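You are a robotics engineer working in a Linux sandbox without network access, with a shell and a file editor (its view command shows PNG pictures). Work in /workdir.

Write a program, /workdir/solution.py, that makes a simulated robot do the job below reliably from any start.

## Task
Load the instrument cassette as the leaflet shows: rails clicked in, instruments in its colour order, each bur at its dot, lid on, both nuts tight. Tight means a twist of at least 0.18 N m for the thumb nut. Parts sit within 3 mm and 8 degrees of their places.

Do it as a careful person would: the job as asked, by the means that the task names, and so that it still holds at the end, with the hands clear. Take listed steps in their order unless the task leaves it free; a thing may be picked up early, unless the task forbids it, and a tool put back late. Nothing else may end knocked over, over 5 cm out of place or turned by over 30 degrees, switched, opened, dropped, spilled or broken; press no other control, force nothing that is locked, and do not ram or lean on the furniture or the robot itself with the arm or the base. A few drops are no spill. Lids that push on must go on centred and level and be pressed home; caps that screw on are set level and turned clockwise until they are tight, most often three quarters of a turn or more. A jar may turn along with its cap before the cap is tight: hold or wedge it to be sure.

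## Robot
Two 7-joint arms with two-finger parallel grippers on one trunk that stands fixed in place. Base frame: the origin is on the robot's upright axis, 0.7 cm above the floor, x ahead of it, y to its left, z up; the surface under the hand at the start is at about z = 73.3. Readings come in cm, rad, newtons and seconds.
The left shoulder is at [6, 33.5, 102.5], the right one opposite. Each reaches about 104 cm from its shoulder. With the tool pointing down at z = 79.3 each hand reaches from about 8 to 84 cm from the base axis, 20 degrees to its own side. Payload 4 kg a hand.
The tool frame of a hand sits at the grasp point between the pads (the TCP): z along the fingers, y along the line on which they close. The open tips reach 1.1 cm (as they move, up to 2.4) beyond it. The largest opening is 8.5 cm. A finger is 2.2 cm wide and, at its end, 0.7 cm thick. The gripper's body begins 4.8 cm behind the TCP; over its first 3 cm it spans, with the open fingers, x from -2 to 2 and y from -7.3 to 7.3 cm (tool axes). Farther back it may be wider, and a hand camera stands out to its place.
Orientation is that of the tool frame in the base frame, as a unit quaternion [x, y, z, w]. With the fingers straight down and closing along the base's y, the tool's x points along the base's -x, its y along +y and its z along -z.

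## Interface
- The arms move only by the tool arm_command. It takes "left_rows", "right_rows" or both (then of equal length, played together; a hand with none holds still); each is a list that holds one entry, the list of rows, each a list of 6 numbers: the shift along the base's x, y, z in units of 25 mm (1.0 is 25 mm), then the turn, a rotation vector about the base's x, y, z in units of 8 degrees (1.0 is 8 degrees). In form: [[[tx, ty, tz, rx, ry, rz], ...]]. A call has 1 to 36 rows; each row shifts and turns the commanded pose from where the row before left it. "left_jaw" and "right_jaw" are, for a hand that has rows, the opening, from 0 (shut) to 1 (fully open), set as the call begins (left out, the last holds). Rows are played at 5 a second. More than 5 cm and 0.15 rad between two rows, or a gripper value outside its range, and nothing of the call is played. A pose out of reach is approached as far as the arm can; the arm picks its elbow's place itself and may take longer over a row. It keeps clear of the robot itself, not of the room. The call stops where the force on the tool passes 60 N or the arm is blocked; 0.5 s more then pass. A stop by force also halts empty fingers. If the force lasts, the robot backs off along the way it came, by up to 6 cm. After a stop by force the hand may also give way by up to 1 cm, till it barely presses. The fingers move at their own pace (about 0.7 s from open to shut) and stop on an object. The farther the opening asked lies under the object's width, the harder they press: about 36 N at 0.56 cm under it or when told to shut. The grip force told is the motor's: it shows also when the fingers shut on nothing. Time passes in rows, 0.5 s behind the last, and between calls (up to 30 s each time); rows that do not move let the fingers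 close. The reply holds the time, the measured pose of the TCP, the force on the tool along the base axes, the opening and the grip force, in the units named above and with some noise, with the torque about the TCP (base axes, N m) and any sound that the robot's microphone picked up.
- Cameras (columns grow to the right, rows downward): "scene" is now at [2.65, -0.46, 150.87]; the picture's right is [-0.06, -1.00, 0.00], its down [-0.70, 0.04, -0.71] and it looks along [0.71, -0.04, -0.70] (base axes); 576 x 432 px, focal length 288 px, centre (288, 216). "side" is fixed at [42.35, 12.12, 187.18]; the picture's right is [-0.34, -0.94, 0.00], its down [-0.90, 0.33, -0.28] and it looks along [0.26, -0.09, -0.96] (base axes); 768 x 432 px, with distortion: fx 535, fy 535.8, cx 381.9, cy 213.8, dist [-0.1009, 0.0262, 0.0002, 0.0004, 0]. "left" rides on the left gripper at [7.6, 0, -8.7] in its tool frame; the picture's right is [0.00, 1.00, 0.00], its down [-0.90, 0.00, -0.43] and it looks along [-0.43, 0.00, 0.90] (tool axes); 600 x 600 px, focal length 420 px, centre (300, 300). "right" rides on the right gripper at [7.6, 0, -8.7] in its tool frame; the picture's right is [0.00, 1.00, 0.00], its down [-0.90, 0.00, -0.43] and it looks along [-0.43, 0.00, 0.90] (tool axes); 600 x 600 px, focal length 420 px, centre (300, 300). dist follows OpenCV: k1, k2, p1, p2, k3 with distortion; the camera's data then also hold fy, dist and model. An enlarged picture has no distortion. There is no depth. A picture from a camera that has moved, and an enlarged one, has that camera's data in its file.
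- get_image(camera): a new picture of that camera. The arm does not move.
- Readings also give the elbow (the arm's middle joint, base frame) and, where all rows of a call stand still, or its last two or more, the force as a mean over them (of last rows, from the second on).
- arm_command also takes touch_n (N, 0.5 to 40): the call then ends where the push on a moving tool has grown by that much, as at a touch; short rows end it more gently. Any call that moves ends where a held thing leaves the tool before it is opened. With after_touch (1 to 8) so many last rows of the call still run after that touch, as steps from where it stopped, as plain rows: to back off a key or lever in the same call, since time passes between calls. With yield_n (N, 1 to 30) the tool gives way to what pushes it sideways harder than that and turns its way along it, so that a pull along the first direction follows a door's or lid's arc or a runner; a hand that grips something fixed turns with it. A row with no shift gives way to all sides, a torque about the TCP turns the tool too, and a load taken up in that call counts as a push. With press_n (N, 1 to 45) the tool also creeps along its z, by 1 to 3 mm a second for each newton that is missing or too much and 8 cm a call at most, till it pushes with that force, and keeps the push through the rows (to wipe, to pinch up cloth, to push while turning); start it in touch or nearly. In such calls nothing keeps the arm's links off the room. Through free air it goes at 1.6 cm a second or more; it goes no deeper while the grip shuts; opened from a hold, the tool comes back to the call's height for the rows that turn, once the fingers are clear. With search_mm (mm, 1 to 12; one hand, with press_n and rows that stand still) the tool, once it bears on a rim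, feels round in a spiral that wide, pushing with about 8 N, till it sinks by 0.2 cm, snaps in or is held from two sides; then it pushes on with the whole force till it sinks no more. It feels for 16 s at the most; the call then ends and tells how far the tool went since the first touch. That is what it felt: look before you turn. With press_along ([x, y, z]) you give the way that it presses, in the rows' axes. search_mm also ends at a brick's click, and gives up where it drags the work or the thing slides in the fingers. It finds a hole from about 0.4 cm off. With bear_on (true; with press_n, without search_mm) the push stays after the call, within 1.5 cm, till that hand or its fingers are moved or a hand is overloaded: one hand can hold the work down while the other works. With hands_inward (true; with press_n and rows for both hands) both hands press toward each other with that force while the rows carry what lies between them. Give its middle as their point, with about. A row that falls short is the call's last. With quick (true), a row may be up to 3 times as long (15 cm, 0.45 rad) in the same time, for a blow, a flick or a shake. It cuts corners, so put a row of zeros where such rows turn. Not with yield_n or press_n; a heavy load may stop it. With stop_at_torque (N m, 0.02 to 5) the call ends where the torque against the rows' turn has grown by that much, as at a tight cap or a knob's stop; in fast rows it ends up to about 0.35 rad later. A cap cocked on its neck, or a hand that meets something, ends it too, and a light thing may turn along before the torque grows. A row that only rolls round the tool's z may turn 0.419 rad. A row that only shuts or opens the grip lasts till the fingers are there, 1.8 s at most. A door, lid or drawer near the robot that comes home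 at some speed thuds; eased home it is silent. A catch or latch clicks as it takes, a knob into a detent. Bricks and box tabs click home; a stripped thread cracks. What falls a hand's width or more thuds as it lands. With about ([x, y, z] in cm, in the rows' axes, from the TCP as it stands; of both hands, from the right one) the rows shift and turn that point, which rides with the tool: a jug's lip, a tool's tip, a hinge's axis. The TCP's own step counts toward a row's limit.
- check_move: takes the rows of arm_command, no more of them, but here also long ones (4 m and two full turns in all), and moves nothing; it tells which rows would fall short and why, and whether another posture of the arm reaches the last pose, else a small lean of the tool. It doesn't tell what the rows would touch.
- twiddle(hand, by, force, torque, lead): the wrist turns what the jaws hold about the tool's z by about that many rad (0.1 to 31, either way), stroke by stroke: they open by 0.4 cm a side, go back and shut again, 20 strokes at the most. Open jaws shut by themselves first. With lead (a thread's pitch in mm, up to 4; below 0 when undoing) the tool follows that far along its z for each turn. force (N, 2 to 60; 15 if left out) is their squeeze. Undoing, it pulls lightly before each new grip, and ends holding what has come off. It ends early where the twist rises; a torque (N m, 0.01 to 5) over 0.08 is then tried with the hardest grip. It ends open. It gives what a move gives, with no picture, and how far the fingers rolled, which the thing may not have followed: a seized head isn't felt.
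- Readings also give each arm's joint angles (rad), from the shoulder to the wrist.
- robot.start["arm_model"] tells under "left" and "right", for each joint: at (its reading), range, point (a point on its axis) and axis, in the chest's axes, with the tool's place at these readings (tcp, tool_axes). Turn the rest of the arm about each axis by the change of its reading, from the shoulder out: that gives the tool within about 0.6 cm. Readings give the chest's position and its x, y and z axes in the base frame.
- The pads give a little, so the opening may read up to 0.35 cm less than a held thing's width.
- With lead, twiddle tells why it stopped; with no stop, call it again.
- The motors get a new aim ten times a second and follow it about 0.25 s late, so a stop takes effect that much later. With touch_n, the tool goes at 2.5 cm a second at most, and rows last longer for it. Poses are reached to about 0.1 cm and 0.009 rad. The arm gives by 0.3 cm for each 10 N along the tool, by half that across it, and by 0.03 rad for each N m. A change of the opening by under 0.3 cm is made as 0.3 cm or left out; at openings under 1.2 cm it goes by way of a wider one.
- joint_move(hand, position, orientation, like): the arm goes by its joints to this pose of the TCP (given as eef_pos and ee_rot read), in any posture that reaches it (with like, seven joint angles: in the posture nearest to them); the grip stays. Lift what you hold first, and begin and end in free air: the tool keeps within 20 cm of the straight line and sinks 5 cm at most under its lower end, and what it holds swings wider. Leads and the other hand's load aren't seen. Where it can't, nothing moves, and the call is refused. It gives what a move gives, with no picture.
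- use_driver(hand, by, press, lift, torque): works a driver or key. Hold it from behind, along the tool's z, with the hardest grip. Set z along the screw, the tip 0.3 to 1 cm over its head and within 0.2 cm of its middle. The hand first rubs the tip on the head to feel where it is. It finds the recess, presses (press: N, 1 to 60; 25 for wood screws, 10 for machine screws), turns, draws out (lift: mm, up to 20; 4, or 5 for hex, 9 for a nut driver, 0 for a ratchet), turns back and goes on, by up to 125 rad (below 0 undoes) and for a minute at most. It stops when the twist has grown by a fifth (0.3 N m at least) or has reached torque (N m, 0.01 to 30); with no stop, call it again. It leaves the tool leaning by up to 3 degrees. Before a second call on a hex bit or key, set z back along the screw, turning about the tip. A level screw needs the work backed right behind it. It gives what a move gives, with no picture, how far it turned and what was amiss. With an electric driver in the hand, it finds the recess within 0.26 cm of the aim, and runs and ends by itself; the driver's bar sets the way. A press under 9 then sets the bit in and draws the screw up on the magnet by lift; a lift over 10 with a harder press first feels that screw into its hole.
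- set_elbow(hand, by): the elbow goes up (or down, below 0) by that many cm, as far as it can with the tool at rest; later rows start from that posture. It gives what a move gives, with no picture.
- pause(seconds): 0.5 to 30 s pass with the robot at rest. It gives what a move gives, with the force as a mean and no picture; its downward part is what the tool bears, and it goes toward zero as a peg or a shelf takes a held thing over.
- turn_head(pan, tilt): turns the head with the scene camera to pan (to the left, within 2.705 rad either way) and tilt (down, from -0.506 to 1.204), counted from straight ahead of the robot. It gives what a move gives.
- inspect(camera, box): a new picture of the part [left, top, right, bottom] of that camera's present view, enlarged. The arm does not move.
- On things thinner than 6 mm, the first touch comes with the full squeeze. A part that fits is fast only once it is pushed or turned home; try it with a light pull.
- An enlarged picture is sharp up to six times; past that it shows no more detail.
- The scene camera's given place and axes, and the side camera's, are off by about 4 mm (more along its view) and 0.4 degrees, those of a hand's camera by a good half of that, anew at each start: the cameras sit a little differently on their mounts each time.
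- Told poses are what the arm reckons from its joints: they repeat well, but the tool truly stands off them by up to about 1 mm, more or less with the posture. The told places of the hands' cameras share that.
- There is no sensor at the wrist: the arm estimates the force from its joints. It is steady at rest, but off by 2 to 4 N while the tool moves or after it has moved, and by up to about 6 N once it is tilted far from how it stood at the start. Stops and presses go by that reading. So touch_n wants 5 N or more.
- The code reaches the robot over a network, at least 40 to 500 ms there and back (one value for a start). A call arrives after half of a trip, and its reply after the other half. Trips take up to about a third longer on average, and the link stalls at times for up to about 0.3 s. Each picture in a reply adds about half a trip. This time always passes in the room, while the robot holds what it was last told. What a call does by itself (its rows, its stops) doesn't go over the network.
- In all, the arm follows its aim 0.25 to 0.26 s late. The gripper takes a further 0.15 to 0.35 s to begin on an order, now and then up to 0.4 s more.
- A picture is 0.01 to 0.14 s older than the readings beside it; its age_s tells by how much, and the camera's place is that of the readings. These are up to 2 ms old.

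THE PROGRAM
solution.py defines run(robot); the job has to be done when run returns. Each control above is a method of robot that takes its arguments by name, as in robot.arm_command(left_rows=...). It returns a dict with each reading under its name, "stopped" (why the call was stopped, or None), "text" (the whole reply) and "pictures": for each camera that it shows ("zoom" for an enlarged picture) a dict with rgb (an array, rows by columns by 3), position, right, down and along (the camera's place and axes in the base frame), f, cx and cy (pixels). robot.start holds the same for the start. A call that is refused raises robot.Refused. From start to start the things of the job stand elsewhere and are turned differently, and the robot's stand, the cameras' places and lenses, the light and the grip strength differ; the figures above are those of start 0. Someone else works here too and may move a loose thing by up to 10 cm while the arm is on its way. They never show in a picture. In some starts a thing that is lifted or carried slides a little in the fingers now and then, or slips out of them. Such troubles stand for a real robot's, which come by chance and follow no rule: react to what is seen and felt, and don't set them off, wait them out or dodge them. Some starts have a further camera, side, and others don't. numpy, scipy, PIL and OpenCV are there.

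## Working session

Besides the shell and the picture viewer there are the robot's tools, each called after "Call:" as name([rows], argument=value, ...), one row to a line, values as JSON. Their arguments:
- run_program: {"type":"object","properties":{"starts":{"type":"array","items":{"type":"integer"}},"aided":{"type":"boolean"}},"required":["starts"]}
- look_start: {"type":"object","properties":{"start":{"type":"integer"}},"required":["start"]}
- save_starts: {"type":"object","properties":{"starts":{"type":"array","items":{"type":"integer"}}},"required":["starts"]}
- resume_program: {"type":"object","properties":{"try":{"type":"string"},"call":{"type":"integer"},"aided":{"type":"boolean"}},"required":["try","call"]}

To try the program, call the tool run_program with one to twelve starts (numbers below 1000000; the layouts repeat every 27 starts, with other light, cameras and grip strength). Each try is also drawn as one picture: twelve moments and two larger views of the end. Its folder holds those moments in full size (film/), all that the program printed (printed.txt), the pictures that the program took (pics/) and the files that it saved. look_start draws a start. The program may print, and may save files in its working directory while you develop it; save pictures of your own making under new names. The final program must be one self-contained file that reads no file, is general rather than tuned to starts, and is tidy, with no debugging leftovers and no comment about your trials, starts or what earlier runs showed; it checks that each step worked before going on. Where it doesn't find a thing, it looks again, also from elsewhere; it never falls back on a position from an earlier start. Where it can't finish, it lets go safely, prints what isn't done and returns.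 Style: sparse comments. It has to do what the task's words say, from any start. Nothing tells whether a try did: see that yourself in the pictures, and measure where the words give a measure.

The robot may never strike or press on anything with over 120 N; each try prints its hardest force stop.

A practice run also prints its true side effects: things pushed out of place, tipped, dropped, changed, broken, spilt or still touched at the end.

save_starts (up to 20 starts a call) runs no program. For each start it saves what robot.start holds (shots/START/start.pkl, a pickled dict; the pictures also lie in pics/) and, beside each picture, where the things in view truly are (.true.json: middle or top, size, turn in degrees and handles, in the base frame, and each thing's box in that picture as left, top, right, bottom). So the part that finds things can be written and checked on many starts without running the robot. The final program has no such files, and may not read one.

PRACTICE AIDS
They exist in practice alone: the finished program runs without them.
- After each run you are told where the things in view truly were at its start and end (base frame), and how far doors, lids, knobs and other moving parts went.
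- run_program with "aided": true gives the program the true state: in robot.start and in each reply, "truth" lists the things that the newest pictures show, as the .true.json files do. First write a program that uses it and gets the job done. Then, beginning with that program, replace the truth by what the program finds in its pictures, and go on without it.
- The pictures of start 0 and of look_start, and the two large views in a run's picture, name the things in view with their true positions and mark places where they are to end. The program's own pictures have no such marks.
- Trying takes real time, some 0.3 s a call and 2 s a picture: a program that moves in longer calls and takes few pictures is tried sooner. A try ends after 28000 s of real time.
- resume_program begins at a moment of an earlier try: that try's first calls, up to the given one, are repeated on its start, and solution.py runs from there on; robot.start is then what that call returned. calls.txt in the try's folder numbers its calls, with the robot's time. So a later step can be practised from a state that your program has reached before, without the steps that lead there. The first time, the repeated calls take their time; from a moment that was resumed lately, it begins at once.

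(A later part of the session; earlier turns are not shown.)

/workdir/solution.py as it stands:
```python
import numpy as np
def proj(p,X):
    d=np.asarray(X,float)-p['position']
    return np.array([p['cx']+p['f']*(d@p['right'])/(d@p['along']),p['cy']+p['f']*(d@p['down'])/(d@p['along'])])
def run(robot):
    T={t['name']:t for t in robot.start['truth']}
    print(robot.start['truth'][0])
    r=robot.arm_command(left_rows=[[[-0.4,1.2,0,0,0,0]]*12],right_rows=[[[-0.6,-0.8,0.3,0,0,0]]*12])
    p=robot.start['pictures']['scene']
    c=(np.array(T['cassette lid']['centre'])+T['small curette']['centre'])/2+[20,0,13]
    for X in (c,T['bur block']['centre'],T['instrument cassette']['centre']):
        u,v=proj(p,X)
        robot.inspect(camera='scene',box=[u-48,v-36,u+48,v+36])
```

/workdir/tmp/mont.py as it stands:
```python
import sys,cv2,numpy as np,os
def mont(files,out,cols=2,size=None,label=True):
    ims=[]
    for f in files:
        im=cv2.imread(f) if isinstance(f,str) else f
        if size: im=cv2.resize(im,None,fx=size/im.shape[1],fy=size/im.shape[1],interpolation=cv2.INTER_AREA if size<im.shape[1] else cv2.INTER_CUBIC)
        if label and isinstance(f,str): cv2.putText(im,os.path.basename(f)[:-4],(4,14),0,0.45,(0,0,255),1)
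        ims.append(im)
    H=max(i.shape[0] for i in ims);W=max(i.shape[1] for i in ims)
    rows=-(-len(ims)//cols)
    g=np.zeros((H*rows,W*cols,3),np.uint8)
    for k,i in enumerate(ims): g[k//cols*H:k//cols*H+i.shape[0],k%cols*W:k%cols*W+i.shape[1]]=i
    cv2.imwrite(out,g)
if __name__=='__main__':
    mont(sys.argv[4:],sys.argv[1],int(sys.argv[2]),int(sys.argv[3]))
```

View /workdir/tmp/m.png

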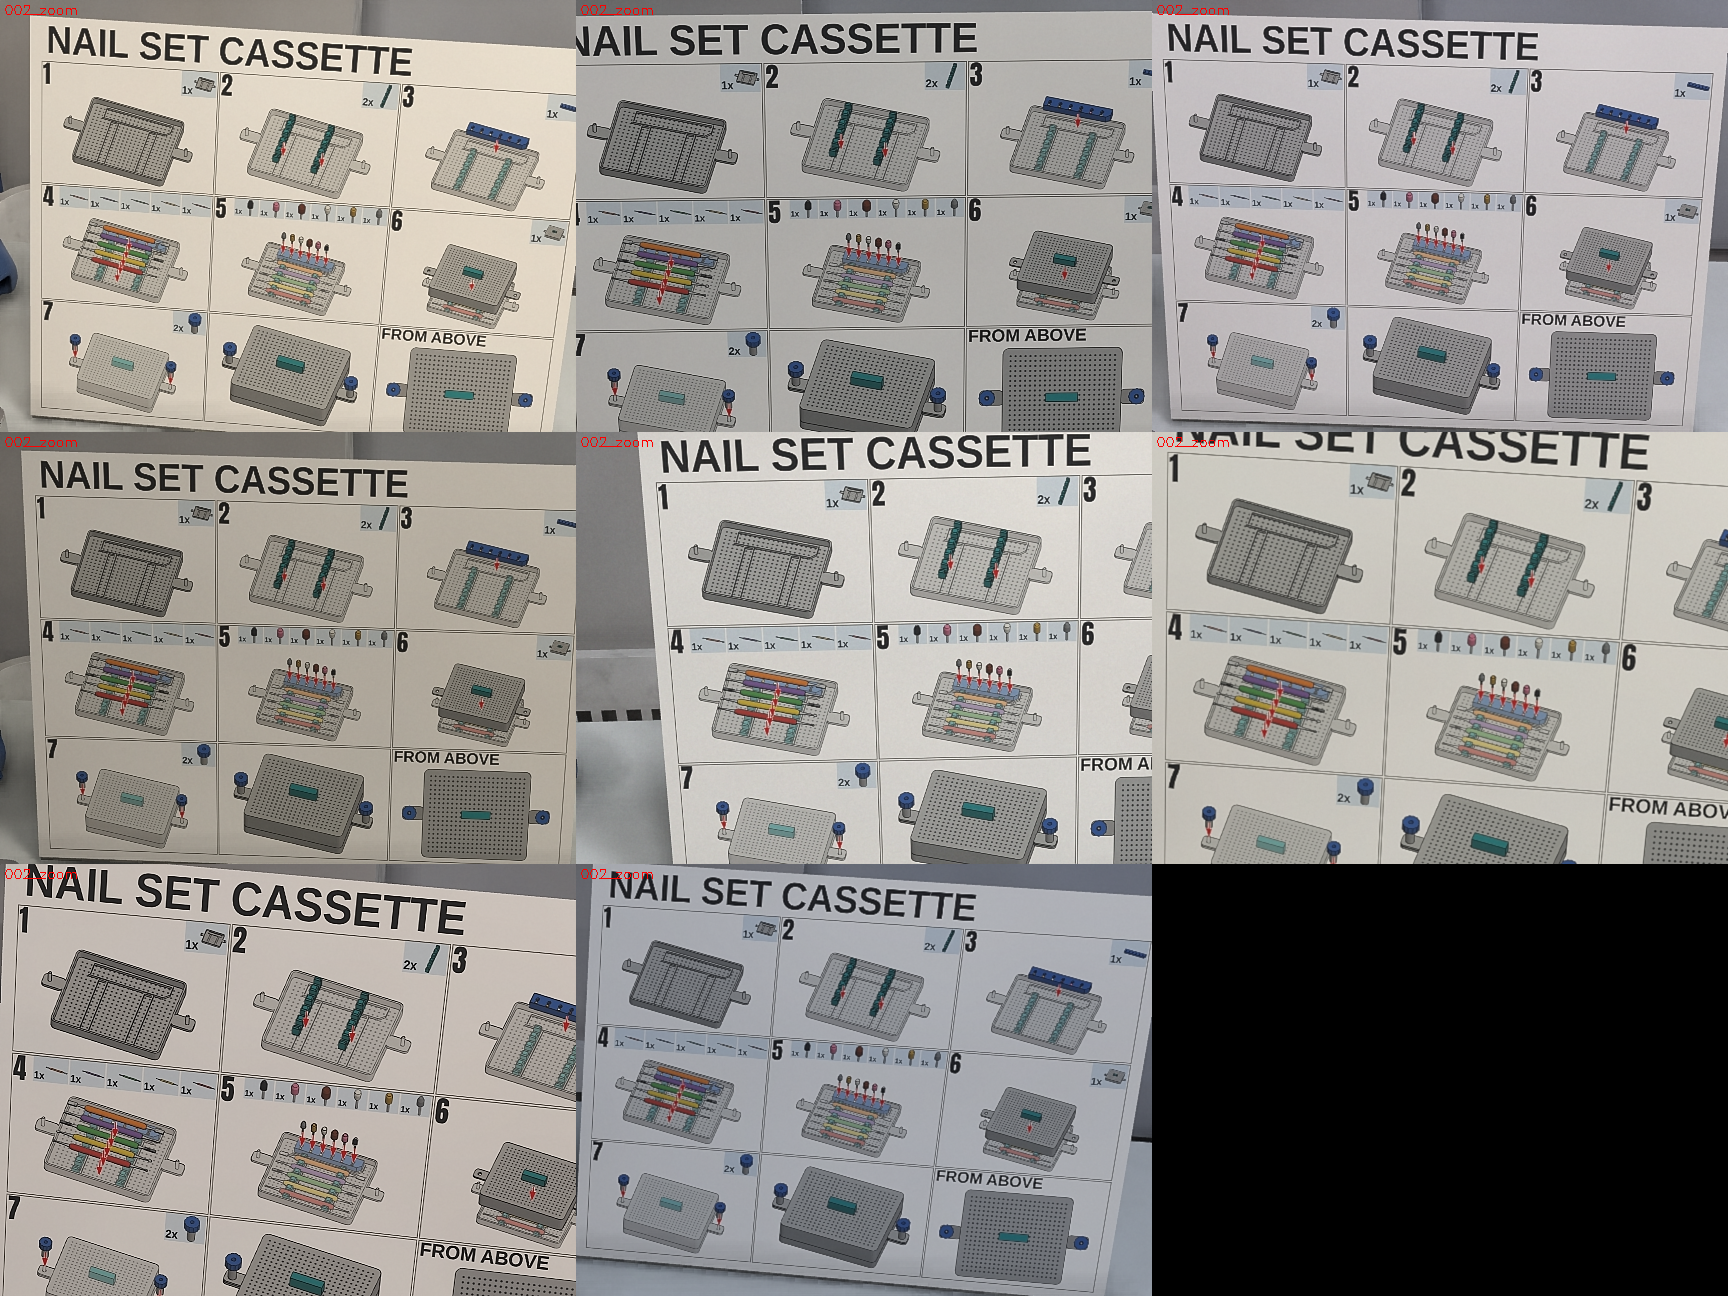

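View /workdir/tmp/m2.png

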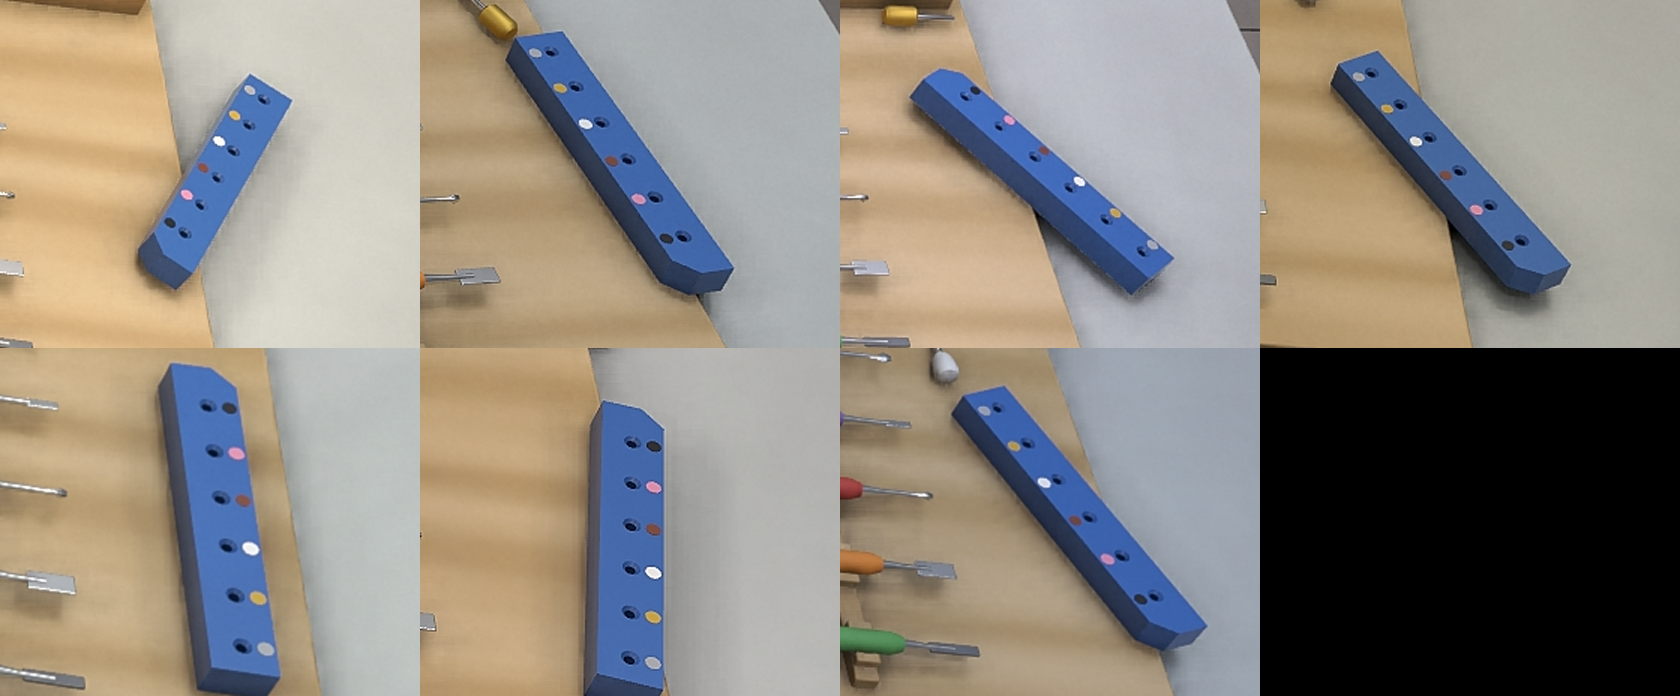

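```bash
cd /workdir; mkdir -p exp src; cat > exp/base0.py <<'E'
import numpy as np, pickle, time
from scipy.spatial.transform import Rotation as Rot
DOWN=np.diag([-1.,1,-1])
def Rz(a): return Rot.from_euler('z',a,degrees=True).as_matrix()
def Ry(a): return Rot.from_euler('y',a,degrees=True).as_matrix()
def Rx(a): return Rot.from_euler('x',a,degrees=True).as_matrix()
CAM=np.array([7.6,0,-8.7]); ALONG=np.array([-0.4297,0,0.903])
def proj(p,X):
    d=np.asarray(X,float)-p['position']
    return np.array([p['cx']+p['f']*(d@p['right'])/(d@p['along']),p['cy']+p['f']*(d@p['down'])/(d@p['along'])])
class B:
    def __init__(s,robot):
        s.robot=robot; s.r=dict(robot.start); s.n=0; s.log=[]
        s.T={}
        for t in robot.start.get('truth',[]): s.T.setdefault(t['name'],[]).append(t)
    def call(s,name,**k):
        t=time.time()
        r=getattr(s.robot,name)(**k); s.n+=1
        s.r.update(r)
        s.log.append((s.n,name,k,{a:b for a,b in r.items() if a!='pictures'},{a:b for a,b in s.r.items() if a!='pictures'},time.time()-t))
        pickle.dump(s.log,open('log.pkl','wb'))
        return r
    def pose(s,h): return np.array(s.r[h+'_eef_pos']),Rot.from_quat(s.r[h+'_ee_rot']).as_matrix()
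    def move(s,h,p,R=None,step=3.,jaw=None,still=0,**k):
        p0,R0=s.pose(h)
        if R is None: R=R0
        d=np.asarray(p)-p0; w=Rot.from_matrix(R@R0.T).as_rotvec()
        n=int(max(1,np.ceil(np.linalg.norm(d)/step),np.ceil(np.linalg.norm(w)/0.14)))
        row=list(map(float,np.r_[d/2.5,np.degrees(w)/8]/n))
        k[h+'_rows']=[[row]*n+[[0]*6]*still]
        if jaw is not None: k[h+'_jaw']=float(jaw/8.5)
        r=s.call('arm_command',**k)
        p1,R1=s.pose(h)
        print(s.n,h,'to',np.round(p,2),'err',np.round(p1-p,2),np.round(Rot.from_matrix(R1@R.T).as_rotvec(degrees=True),2),'F',r[h+'_contact_force'],'w',r[h+'_gripper_width'],r[h+'_grip_force'],r['stopped'],s.extra(r))
        return r
    def extra(s,r):
        return [l for l in r['text'].split('\n') if not l.startswith(('left_','right_','time','chest','head pan','left joints','right joints'))]
    def view(s,h,X,R,dist):
        return s.move(h,np.asarray(X)-R@(CAM+dist*np.array([-0.26,0,0.966])),R)
    def zoom(s,h,X,k,p=None):
        if h in('left','right'):
            t,R=s.pose(h)
            p=dict(position=t+R@CAM,right=R[:,1],along=R@ALONG,down=R@np.array([-0.903,0,-0.4297]),f=420.1,cx=300,cy=300)
            W=H=600
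        else: p=s.robot.start['pictures']['scene']; W,H=576,432
        u,v=proj(p,X); a,b=W/2/k,H/2/k
        u=np.clip(u,a,W-a); v=np.clip(v,b,H-b)
        r=s.call('inspect',camera=h,box=[float(x) for x in(u-a,v-b,u+a,v+b)])
        return r['pictures']['zoom']
E
cat exp/base0.py - > solution.py <<'E'
def run(robot):
    b=B(robot)
    c=np.array(b.T['instrument cassette'][0]['centre'])-[0,0,1.5]
    b.move('left',[45,40,100],DOWN)
    for yaw,pitch,dist in [(-9,15,32),(-9,15,22),(-9,-15,24),(40,0,24),(85,5,24),(130,-10,24),(-50,0,24)]:
        b.view('right',c,Rz(yaw)@Ry(pitch)@DOWN,dist)
        print(b.r['right_joint angles'])
        b.call('get_image',camera='right')
        b.zoom('right',c+Rz(-9)@[3,-5,0],2.5)
        b.zoom('right',c+Rz(-9)@[0,-11,1],4)
    b.move('right',[45,-35,100],DOWN)
    print(b.r['text'])
    for yaw,pitch,dist in [(-9,15,32),(-9,-15,22),(-55,0,24),(-100,5,24),(30,0,24)]:
        b.view('left',c,Rz(yaw)@Ry(pitch)@DOWN,dist)
        print(b.r['left_joint angles'])
        b.call('get_image',camera='left')
    rl=np.array(b.T['silicone rail'][0]['centre'])
    lid=np.array(b.T['cassette lid'][0]['centre'])
    nut=np.array([63,27,76])
    for yaw,pitch,dist in [(-7,15,22),(-7,-35,26),(-97,-15,24)]:
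        b.view('left',rl,Rz(yaw)@Ry(pitch)@DOWN,dist)
        b.zoom('left',rl,2.2)
        b.zoom('left',nut,3.5)
    for yaw,pitch,dist in [(-7,0,32),(-7,-25,30),(-60,-15,30)]:
        b.view('left',lid,Rz(yaw)@Ry(pitch)@DOWN,dist)
        b.zoom('left',lid,1.4)
    print(b.r['truth'])
E
```

```text
(no output)
```

Call:
run_program(starts=[0], aided=true)

```text
start 0: the program ran to its end; ended at 57 s after 55 calls; force stops 0; side effects: none; picture: runs/005_start0/film.png
truly, at the start (base frame, cm): instrument cassette middle [67.0, 2.4, 75.1], turned -99.0 degrees; tapered bur middle [76.6, -24.4, 74.6], turned 36.0 degrees; diamond bur middle [77.2, -46.1, 73.8], turned 73.0 degrees; ceramic bur middle [75.1, -36.7, 74.5], turned -53.0 degrees; coarse sanding bur middle [79.4, -27.2, 75.9], turned -97.0 degrees; fine sanding bur middle [80.5, -18.8, 75.9], turned -97.0 degrees; polishing bur middle [76.1, -30.8, 74.6], turned -137.0 degrees; bur block middle [62.7, -40.6, 74.9], turned -158.0 degrees; blunt probe middle [65.5, -24.0, 75.3], turned -97.0 degrees; small curette middle [73.4, -25.0, 75.3], turned -97.0 degrees; groove file middle [57.6, -23.0, 75.3], turned -97.0 degrees; edge lifter middle [69.5, -24.5, 75.3], turned -97.0 degrees; packing spatula middle [61.5, -23.5, 75.3], turned -97.0 degrees; cassette lid middle [78.6, 34.8, 76.7], turned -97.0 degrees; silicone rail middle [63.2, 40.3, 75.0], turned -7.0 degrees; silicone rail middle [68.0, 39.7, 75.0], turned -7.0 degrees
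truly, at the end (base frame, cm): instrument cassette middle [67.0, 2.4, 75.1], turned -99.0 degrees; tapered bur middle [76.6, -24.4, 74.6], turned 36.0 degrees; diamond bur middle [77.2, -46.1, 73.8], turned 73.0 degrees; ceramic bur middle [75.1, -36.7, 74.5], turned -53.0 degrees; coarse sanding bur middle [79.4, -27.2, 75.9], turned -97.0 degrees; fine sanding bur middle [80.5, -18.8, 75.9], turned -97.0 degrees; polishing bur middle [76.1, -30.8, 74.6], turned -137.0 degrees; bur block middle [62.7, -40.6, 74.9], turned -158.0 degrees; blunt probe middle [65.5, -24.0, 75.3], turned -97.0 degrees; small curette middle [73.4, -25.0, 75.3], turned -97.0 degrees; groove file middle [57.6, -23.0, 75.3], turned -97.0 degrees; edge lifter middle [69.5, -24.5, 75.3], turned -97.0 degrees; packing spatula middle [61.5, -23.5, 75.3], turned -97.0 degrees; cassette lid middle [78.6, 34.8, 76.7], turned -97.0 degrees; silicone rail middle [63.2, 40.3, 75.0], turned -7.0 degrees; silicone rail middle [68.0, 39.7, 75.0], turned -7.0 degrees
11 (row 11: joint 4 at its end (1 is at the shoulder); short by 1.5 cm and 0.122 rad)']
52 left to [69.91 35.87 95.  ] err [-0.04 -0.05  0.12] [-0.05 -0.23  0.3 ] F [-1.1, 1.2, 3.2] w 8.53 0.0 None []
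54 left to [75.88 39.51 96.24] err [ 0.    0.08 -0.1 ] [ 0.34  0.46 -0.29] F [-1.5, -0.1, 2.4] w 8.53 0.1 None []
[{'name': 'instrument cassette', 'centre': [67.0, 2.4, 75.1], 'size': [26.6, 16.0, 3.6], 'yaw': -99.0, 'tilt': 0, 'foot_top_z': [73.3, 76.9]}, {'name': 'tapered bur', 'centre': [76.6, -24.4, 74.6], 'size': [1.0, 1.0, 3.5], 'yaw': 36.0, 'tilt': 93, 'foot_top_z': [74.0, 75.3]}, {'name': 'diamond bur', 'centre': [77.2, -46.1, 73.8], 'size': [1.0, 1.0, 3.5], 'yaw': 73.0, 'tilt': 90, 'foot_top_z': [73.3, 74.4]}, {'name': 'ceramic bur', 'centre': [75.1, -36.7, 74.5], 'size': [1.0, 1.0, 3.5], 'yaw': -53.0, 'tilt': 83, 'foot_top_z': [73.7, 75.3]}, {'name': 'coarse sanding bur', 'centre': [79.4, -27.2, 75.9], 'size': [1.3, 1.3, 3.6], 'yaw': -97.0, 'tilt': 0, 'foot_top_z': [74.1, 77.7]}, {'name': 'fine sanding bur', 'centre': [80.5, -18.8, 75.9], 'size': [1.1, 1.1, 3.5], 'yaw': -97.0, 'tilt': 0, 'foot_top_z': [74.1, 77.6]}, {'name': 'polishing bur', 'centre': [76.1, -30.8, 74.6], 'size': [1.0, 1.0, 3.6], 'yaw': -137.0, 'tilt': 90, 'foot_top_z': [74.1, 75.2]}, {'name': 'bur block', 'centre': [62.7, -40.6, 74.9], 'size': [13.4, 2.2, 1.5], 'yaw': -158.0, 'tilt': 0, 'foot_top_z': [74.1, 75.6]}, {'name': 'blunt probe', 'centre': [65.5, -24.0, 75.3], 'size': [17.2, 1.0, 1.0], 'yaw': -97.0, 'tilt': 0, 'foot_top_z': [74.8, 75.8]}, {'name': 'small curette', 'centre': [73.4, -25.0, 75.3], 'size': [17.2, 1.0, 1.0], 'yaw': -97.0, 'tilt': 0, 'foot_top_z': [74.8, 75.8]}, {'name': 'groove file', 'centre': [57.6, -23.0, 75.3], 'size': [17.2, 1.0, 1.0], 'yaw': -97.0, 'tilt': 0, 'foot_top_z': [74.8, 75.8]}, {'name': 'edge lifter', 'centre': [69.5, -24.5, 75.3], 'size': [17.2, 1.0, 1.0], 'yaw': -97.0, 'tilt': 0, 'foot_top_z': [74.8, 75.8]}, {'name': 'packing spatula', 'centre': [61.5, -23.5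, 75.3], 'size': [17.2, 1.0, 1.0], 'yaw': -97.0, 'tilt': 0, 'foot_top_z': [74.8, 75.8]}, {'name': 'cassette lid', 'centre': [78.6, 34.8, 76.7], 'size': [26.6, 16.0, 5.1], 'yaw': -97.0, 'tilt': 0, 'foot_top_z': [74.1, 79.2]}, {'name': 'silicone rail', 'centre': [63.2, 40.3, 75.0], 'size': [1.2, 11.4, 1.8], 'yaw': -7.0, 'tilt': 0, 'foot_top_z': [74.1, 75.9]}, {'name': 'silicone rail', 'centre': [68.0, 39.7, 75.0], 'size': [1.2, 11.4, 1.8], 'yaw': -7.0, 'tilt': 0, 'foot_top_z': [74.1, 75.9]}]
```

```bash
cd /workdir; ls runs/005_start0 runs/005_start0/pics | grep -v json | tr '\n' ' '
```

```text
runs/005_start0: calls.txt film film.png log.pkl pics printed.txt solution.py  runs/005_start0/pics: 000_left.png 000_right.png 000_scene.png 000_side.png 004_right.png 005_zoom.png 006_zoom.png 008_right.png 009_zoom.png 010_zoom.png 012_right.png 013_zoom.png 014_zoom.png 016_right.png 017_zoom.png 019_zoom.png 021_right.png 022_zoom.png 023_zoom.png 025_right.png 026_zoom.png 027_zoom.png 030_right.png 031_zoom.png 032_zoom.png 036_left.png 038_left.png 040_left.png 043_left.png 045_left.png 048_zoom.png 049_zoom.png 051_zoom.png 052_zoom.png 055_zoom.png 056_zoom.png 058_zoom.png 061_zoom.png 063_zoom.png 
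```

```bash
cd /workdir; cut -c1-420 runs/005_start0/printed.txt | grep -v '^left_\|^right_'; python3 -c "
import pickle
L=pickle.load(open('runs/005_start0/log.pkl','rb'))
print([(l[1][:3],round(l[-1],1)) for l in L])
print(L[2][3].keys(), L[3][3].keys(),L[1][3].keys())
"; cd runs/005_start0/pics; python3 /workdir/tmp/mont.py /workdir/tmp/m.png 3 600 008_right.png 009_zoom.png 010_zoom.png 012_right.png 013_zoom.png 022_zoom.png
```

```text
1 left to [ 45  40 100] err [ 0.05  0.02 -0.01] [-0.23  0.   -0.11] F [-2.6, -0.4, 1.4] w 8.53 0.0 None []
2 right to [71.99  1.61 95.24] err [ -7.3  -17.75   0.84] [-0.36 -6.96  4.22] F [0.6, 0.3, -0.2] w 8.53 0.0 None ['right hand out of reach, approached as far as the arm can: row 9 (row 9: joint 6, 7 at its end (1 is at the shoulder); short by 2.4 cm and 0.017 rad)']
[0.592, 1.199, 1.646, 0.71, -1.37, 2.039, -3.058]
6 right to [72.    1.61 85.24] err [ -7.24 -17.5   10.64] [-0.36 -6.96  4.22] F [1.0, -0.1, 0.4] w 8.53 0.1 None ['right hand out of reach, approached as far as the arm can: row 1 (row 1: joint 6, 7 at its end (1 is at the shoulder); short by 2.5 cm and 0.017 rad)']
[0.592, 1.213, 1.681, 0.703, -1.408, 2.051, -3.063]
10 right to [64.59  2.78 87.94] err [ -0.02 -14.36   5.94] [ 2.44 17.25  3.39] F [0.9, 0.4, 0.0] w 8.53 0.1 None ['right hand out of reach, approached as far as the arm can: row 2 (row 2: joint 6, 7 at its end (1 is at the shoulder); short by 1.1 cm and 0.017 rad)']
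[0.728, 1.326, 1.939, 0.867, -1.618, 2.051, -3.063]
14 right to [68.04  3.27 88.08] err [-0.01 -0.05  0.01] [ 0.12 -0.32 -0.01] F [-0.3, -0.7, 0.1] w 8.53 0.0 None []
[0.562, 1.326, 1.555, 0.04, -1.545, 1.81, -2.965]
18 right to [67.23  5.01 87.91] err [ 0.64 -1.65  0.17] [  4.77  -2.37 -40.92] F [0.2, -0.9, 0.1] w 8.53 0.1 None ['right hand out of reach, approached as far as the arm can: row 1 (row 1: joint 4 at its end (1 is at the shoulder); short by 0.3 cm and 0.07 rad)']
[0.564, 1.326, 1.566, 0.038, -1.555, 1.812, -2.897]
22 right to [67.76  1.5  88.1 ] err [-0.06 -0.08 -0.02] [-0.15 -0.3  -0.36] F [-1.1, 0.8, 1.2] w 8.53 0.1 None []
[0.471, 1.328, 1.395, 0.051, -1.552, 1.843, -1.34]
26 right to [67.87  1.36 88.08] err [-0.09  0.02 -0.11] [ 3.63 -4.49 62.95] F [1.2, 1.3, 1.5] w 8.53 0.0 None ['right hand out of reach, approached as far as the arm can: row 16 (row 16: joint 7 at its end (1 is at the shoulder); short by 0.1 cm and 0.122 rad)']
[0.768, 1.314, 1.59, 0.623, -1.52, 1.745, -3.058]
30 right to [ 45 -35 100] err [-0.07 -0.07  0.03] [ 0.11 -0.23  0.23] F [0.0, 1.1, -0.5] w 8.53 0.0 None []
time: 23.2
right joints allow a turn about the tool's z of: [1.047, -6.109]
chest position: [-0.01, 0.0, 102.46]
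chest axes: [[1.0, 0.0, 0.0], [0.0, 1.0, 0.0], [0.0, 0.0, 1.0]]
head pan, tilt: [-0.056, 0.777]
31 left to [71.99  1.61 95.24] err [-6.58  9.33  1.08] [-0.45 -3.58  2.42] F [-0.1, 0.3, 0.1] w 8.53 0.0 None ['left hand out of reach, approached as far as the arm can: row 13 (row 13: joint 6 at its end (1 is at the shoulder); short by 2.7 cm and 0.017 rad)']
[0.316, 1.216, -0.574, 0.077, 0.506, 2.053, 2.876]
33 left to [65.58  2.62 86.21] err [-0.05  0.1   0.05] [ 0.23 -0.12  0.12] F [-0.4, 1.3, 0.9] w 8.53 0.1 None []
[0.215, 0.939, -0.653, 1.19, 0.766, 0.997, 2.334]
35 left to [67.78  1.29 88.08] err [-0.47  0.26 -0.43] [-1.69 -2.74  9.1 ] F [-1.2, -0.6, 0.4] w 8.53 0.1 None ['left hand out of reach, approached as far as the arm can: row 6 (row 6: joint 7 at its end (1 is at the shoulder); short by 0.2 cm and 0.052 rad)']
[0.194, 1.349, -1.58, 0.679, 1.457, 1.698, 3.061]
37 left to [66.55 -0.18 87.91] err [ 0.78  1.79 -0.22] [-7.67 -3.48 53.92] F [-0.6, -0.2, 0.4] w 8.53 0.1 None ['left hand out of reach, approached as far as the arm can: row 1 (row 1: joint 7 at its end (1 is at the shoulder); short by 0.3 cm and 0.122 rad)']
[0.201, 1.396, -1.744, 0.679, 1.616, 1.763, 3.056]
39 left to [68.18  3.08 88.08] err [-0.09  0.03  0.02] [ 0.    0.   -0.09] F [-0.3, -0.2, -1.4] w 8.53 0.1 None []
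[0.244, 1.388, -1.749, 0.517, 1.635, 1.817, 1.848]
41 left to [68.23 39.68 86.64] err [-0.18  0.07 -0.04] [ 0.02 -0.15  0.17] F [0.6, -0.6, 1.8] w 8.53 0.0 None []
44 left to [54.54 41.36 88.93] err [ 0.13 -0.11  0.07] [ 0.28  0.   -0.37] F [-1.5, 0.9, 2.8] w 8.53 0.2 None []
47 left to [63.5  42.72 89.34] err [ 0.08  0.03 -0.03] [0.1  0.14 0.03] F [-2.5, -0.2, 1.1] w 8.53 0.0 None []
50 left to [77.89 34.89 98.91] err [-2.33  1.16 -1.58] [ -1.84  -1.84 -14.09] F [-2.1, 0.4, 0.6] w 8.53 0.0 None ['left hand out of reach, approached as far as the arm can: row 11 (row 11: joint 4 at its end (1 is at the shoulder); short by 1.5 cm and 0.122 rad)']
52 left to [69.91 35.87 95.  ] err [-0.04 -0.05  0.12] [-0.05 -0.23  0.3 ] F [-1.1, 1.2, 3.2] w 8.53 0.0 None []
54 left to [75.88 39.51 96.24] err [ 0.    0.08 -0.1 ] [ 0.34  0.46 -0.29] F [-1.5, -0.1, 2.4] w 8.53 0.1 None []
[{'name': 'instrument cassette', 'centre': [67.0, 2.4, 75.1], 'size': [26.6, 16.0, 3.6], 'yaw': -99.0, 'tilt': 0, 'foot_top_z': [73.3, 76.9]}, {'name': 'tapered bur', 'centre': [76.6, -24.4, 74.6], 'size': [1.0, 1.0, 3.5], 'yaw': 36.0, 'tilt': 93, 'foot_top_z': [74.0, 75.3]}, {'name': 'diamond bur', 'centre': [77.2, -46.1, 73.8], 'size': [1.0, 1.0, 3.5], 'yaw': 73.0, 'tilt': 90, 'foot_top_z': [73.3, 74.4]}, {'name': 
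[('arm', 2.6), ('arm', 3.1), ('get', 0.8), ('ins', 0.6), ('ins', 0.6), ('arm', 0.9), ('get', 0.6), ('ins', 0.5), ('ins', 0.5), ('arm', 1.1), ('get', 0.5), ('ins', 0.5), ('ins', 0.5), ('arm', 2.0), ('get', 0.7), ('ins', 0.5), ('ins', 0.5), ('arm', 1.1), ('get', 0.5), ('ins', 0.5), ('ins', 0.5), ('arm', 2.8), ('get', 0.8), ('ins', 0.6), ('ins', 0.5), ('arm', 3.6), ('get', 1.0), ('ins', 0.5), ('ins', 0.5), ('arm', 3.3), ('arm', 3.3), ('get', 0.8), ('arm', 1.8), ('get', 0.5), ('arm', 2.3), ('get', 0.6), ('arm', 0.9), ('get', 0.7), ('arm', 2.4), ('get', 0.6), ('arm', 2.9), ('ins', 0.6), ('ins', 0.4), ('arm', 1.9), ('ins', 0.5), ('ins', 0.4), ('arm', 6.4), ('ins', 0.7), ('ins', 0.6), ('arm', 3.4), ('ins', 0.6), ('arm', 2.1), ('ins', 0.7), ('arm', 2.0), ('ins', 0.6)]
dict_keys(['stopped', 'text', 'taken', 'truth']) dict_keys(['stopped', 'text', '2.50 times; it has an f, cx and cy of its own', 'truth']) dict_keys(['stopped', 'text', 'time', 'left_eef_pos', 'left_ee_rot', 'left_contact_force', 'left_ft_torque', 'left_gripper_width', 'left_grip_force', 'left_joint angles', 'left_elbow', 'right_eef_pos', 'right_ee_rot', 'right_contact_force', 'right_ft_torque', 'right_gripper_width', 'right_grip_force', 'right_joint angles', 'right_elbow', 'right hand out of reach, approached as far as the arm can', "right joints allow a turn about the tool's z of", 'chest position', 'chest axes', 'head pan, tilt', 'truth'])
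```

View /workdir/tmp/m.png

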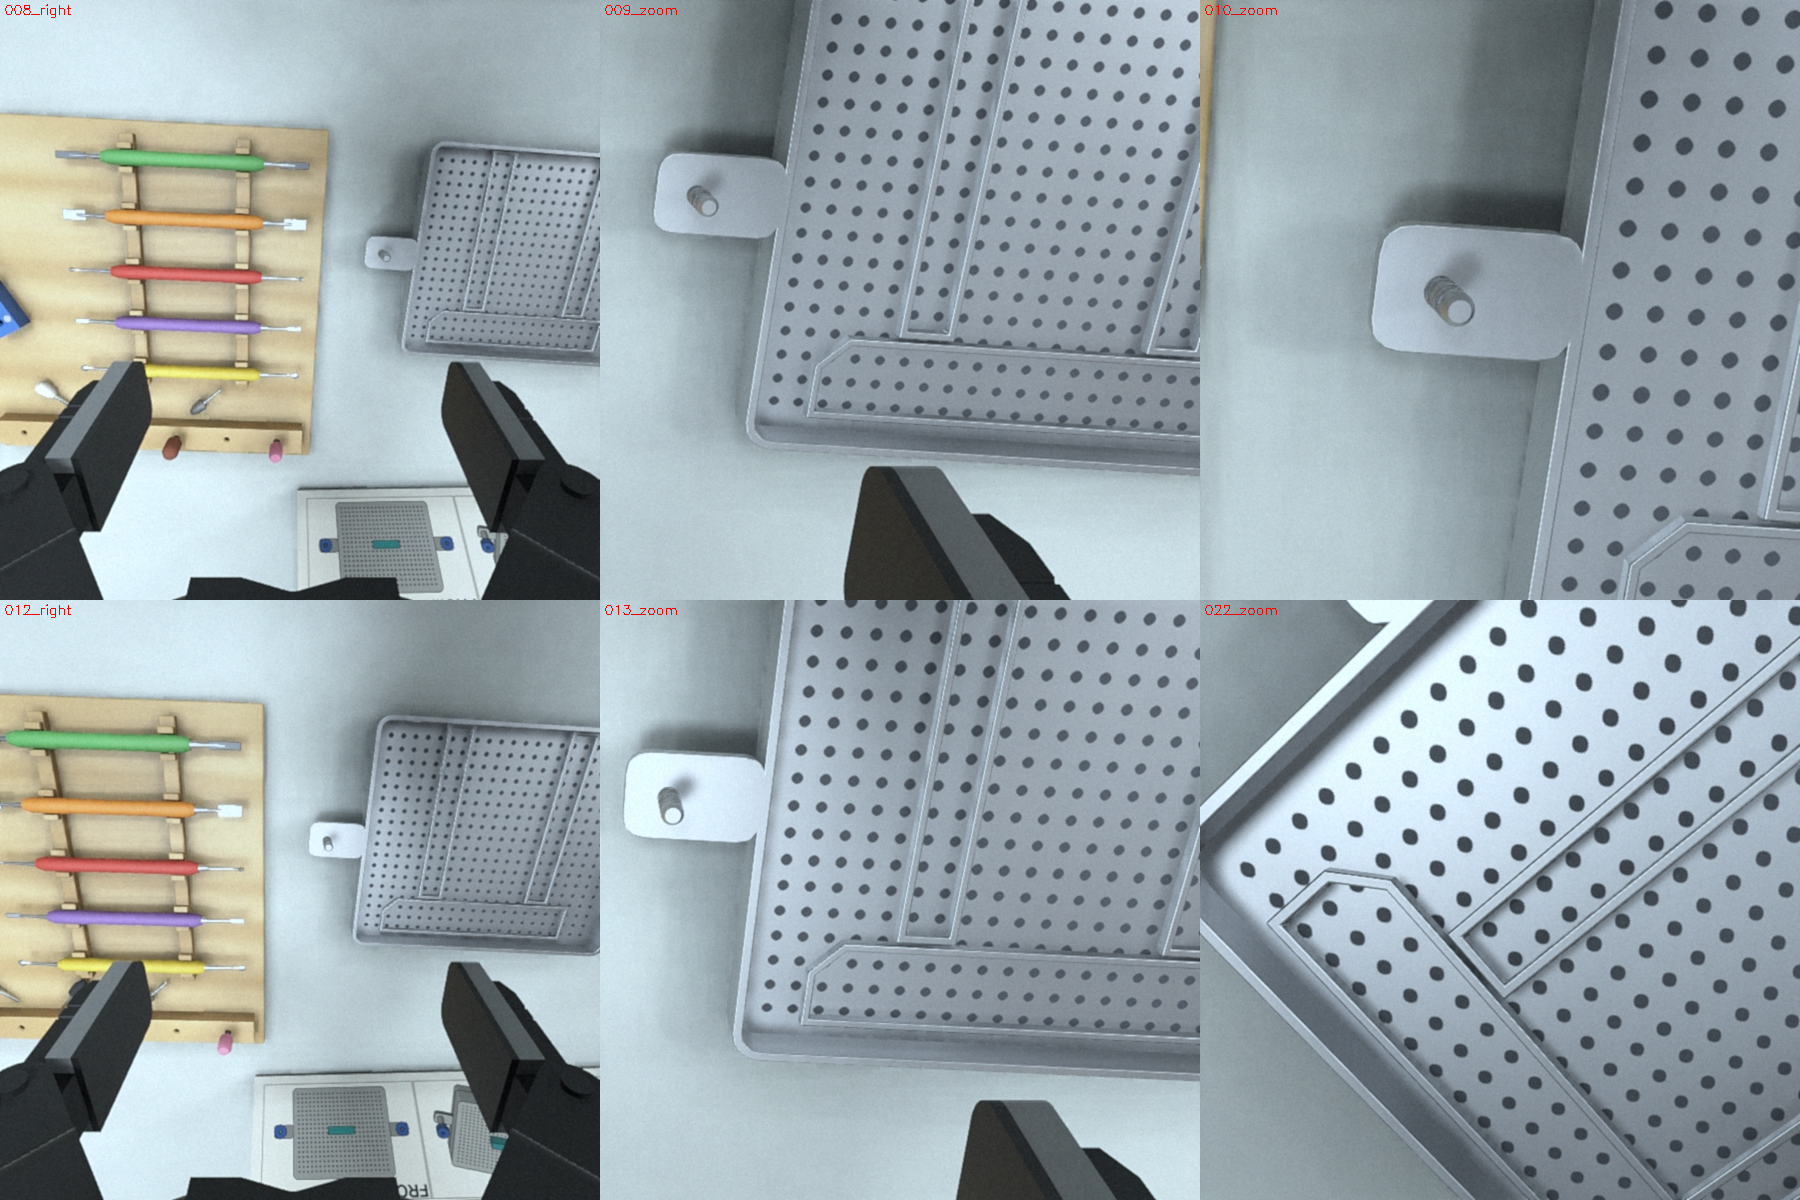

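```bash
cd /workdir/runs/005_start0/pics; python3 /workdir/tmp/mont.py /workdir/tmp/m.png 3 600 048_zoom.png 051_zoom.png 052_zoom.png 055_zoom.png 061_zoom.png 038_left.png
```

```text
(no output)
```

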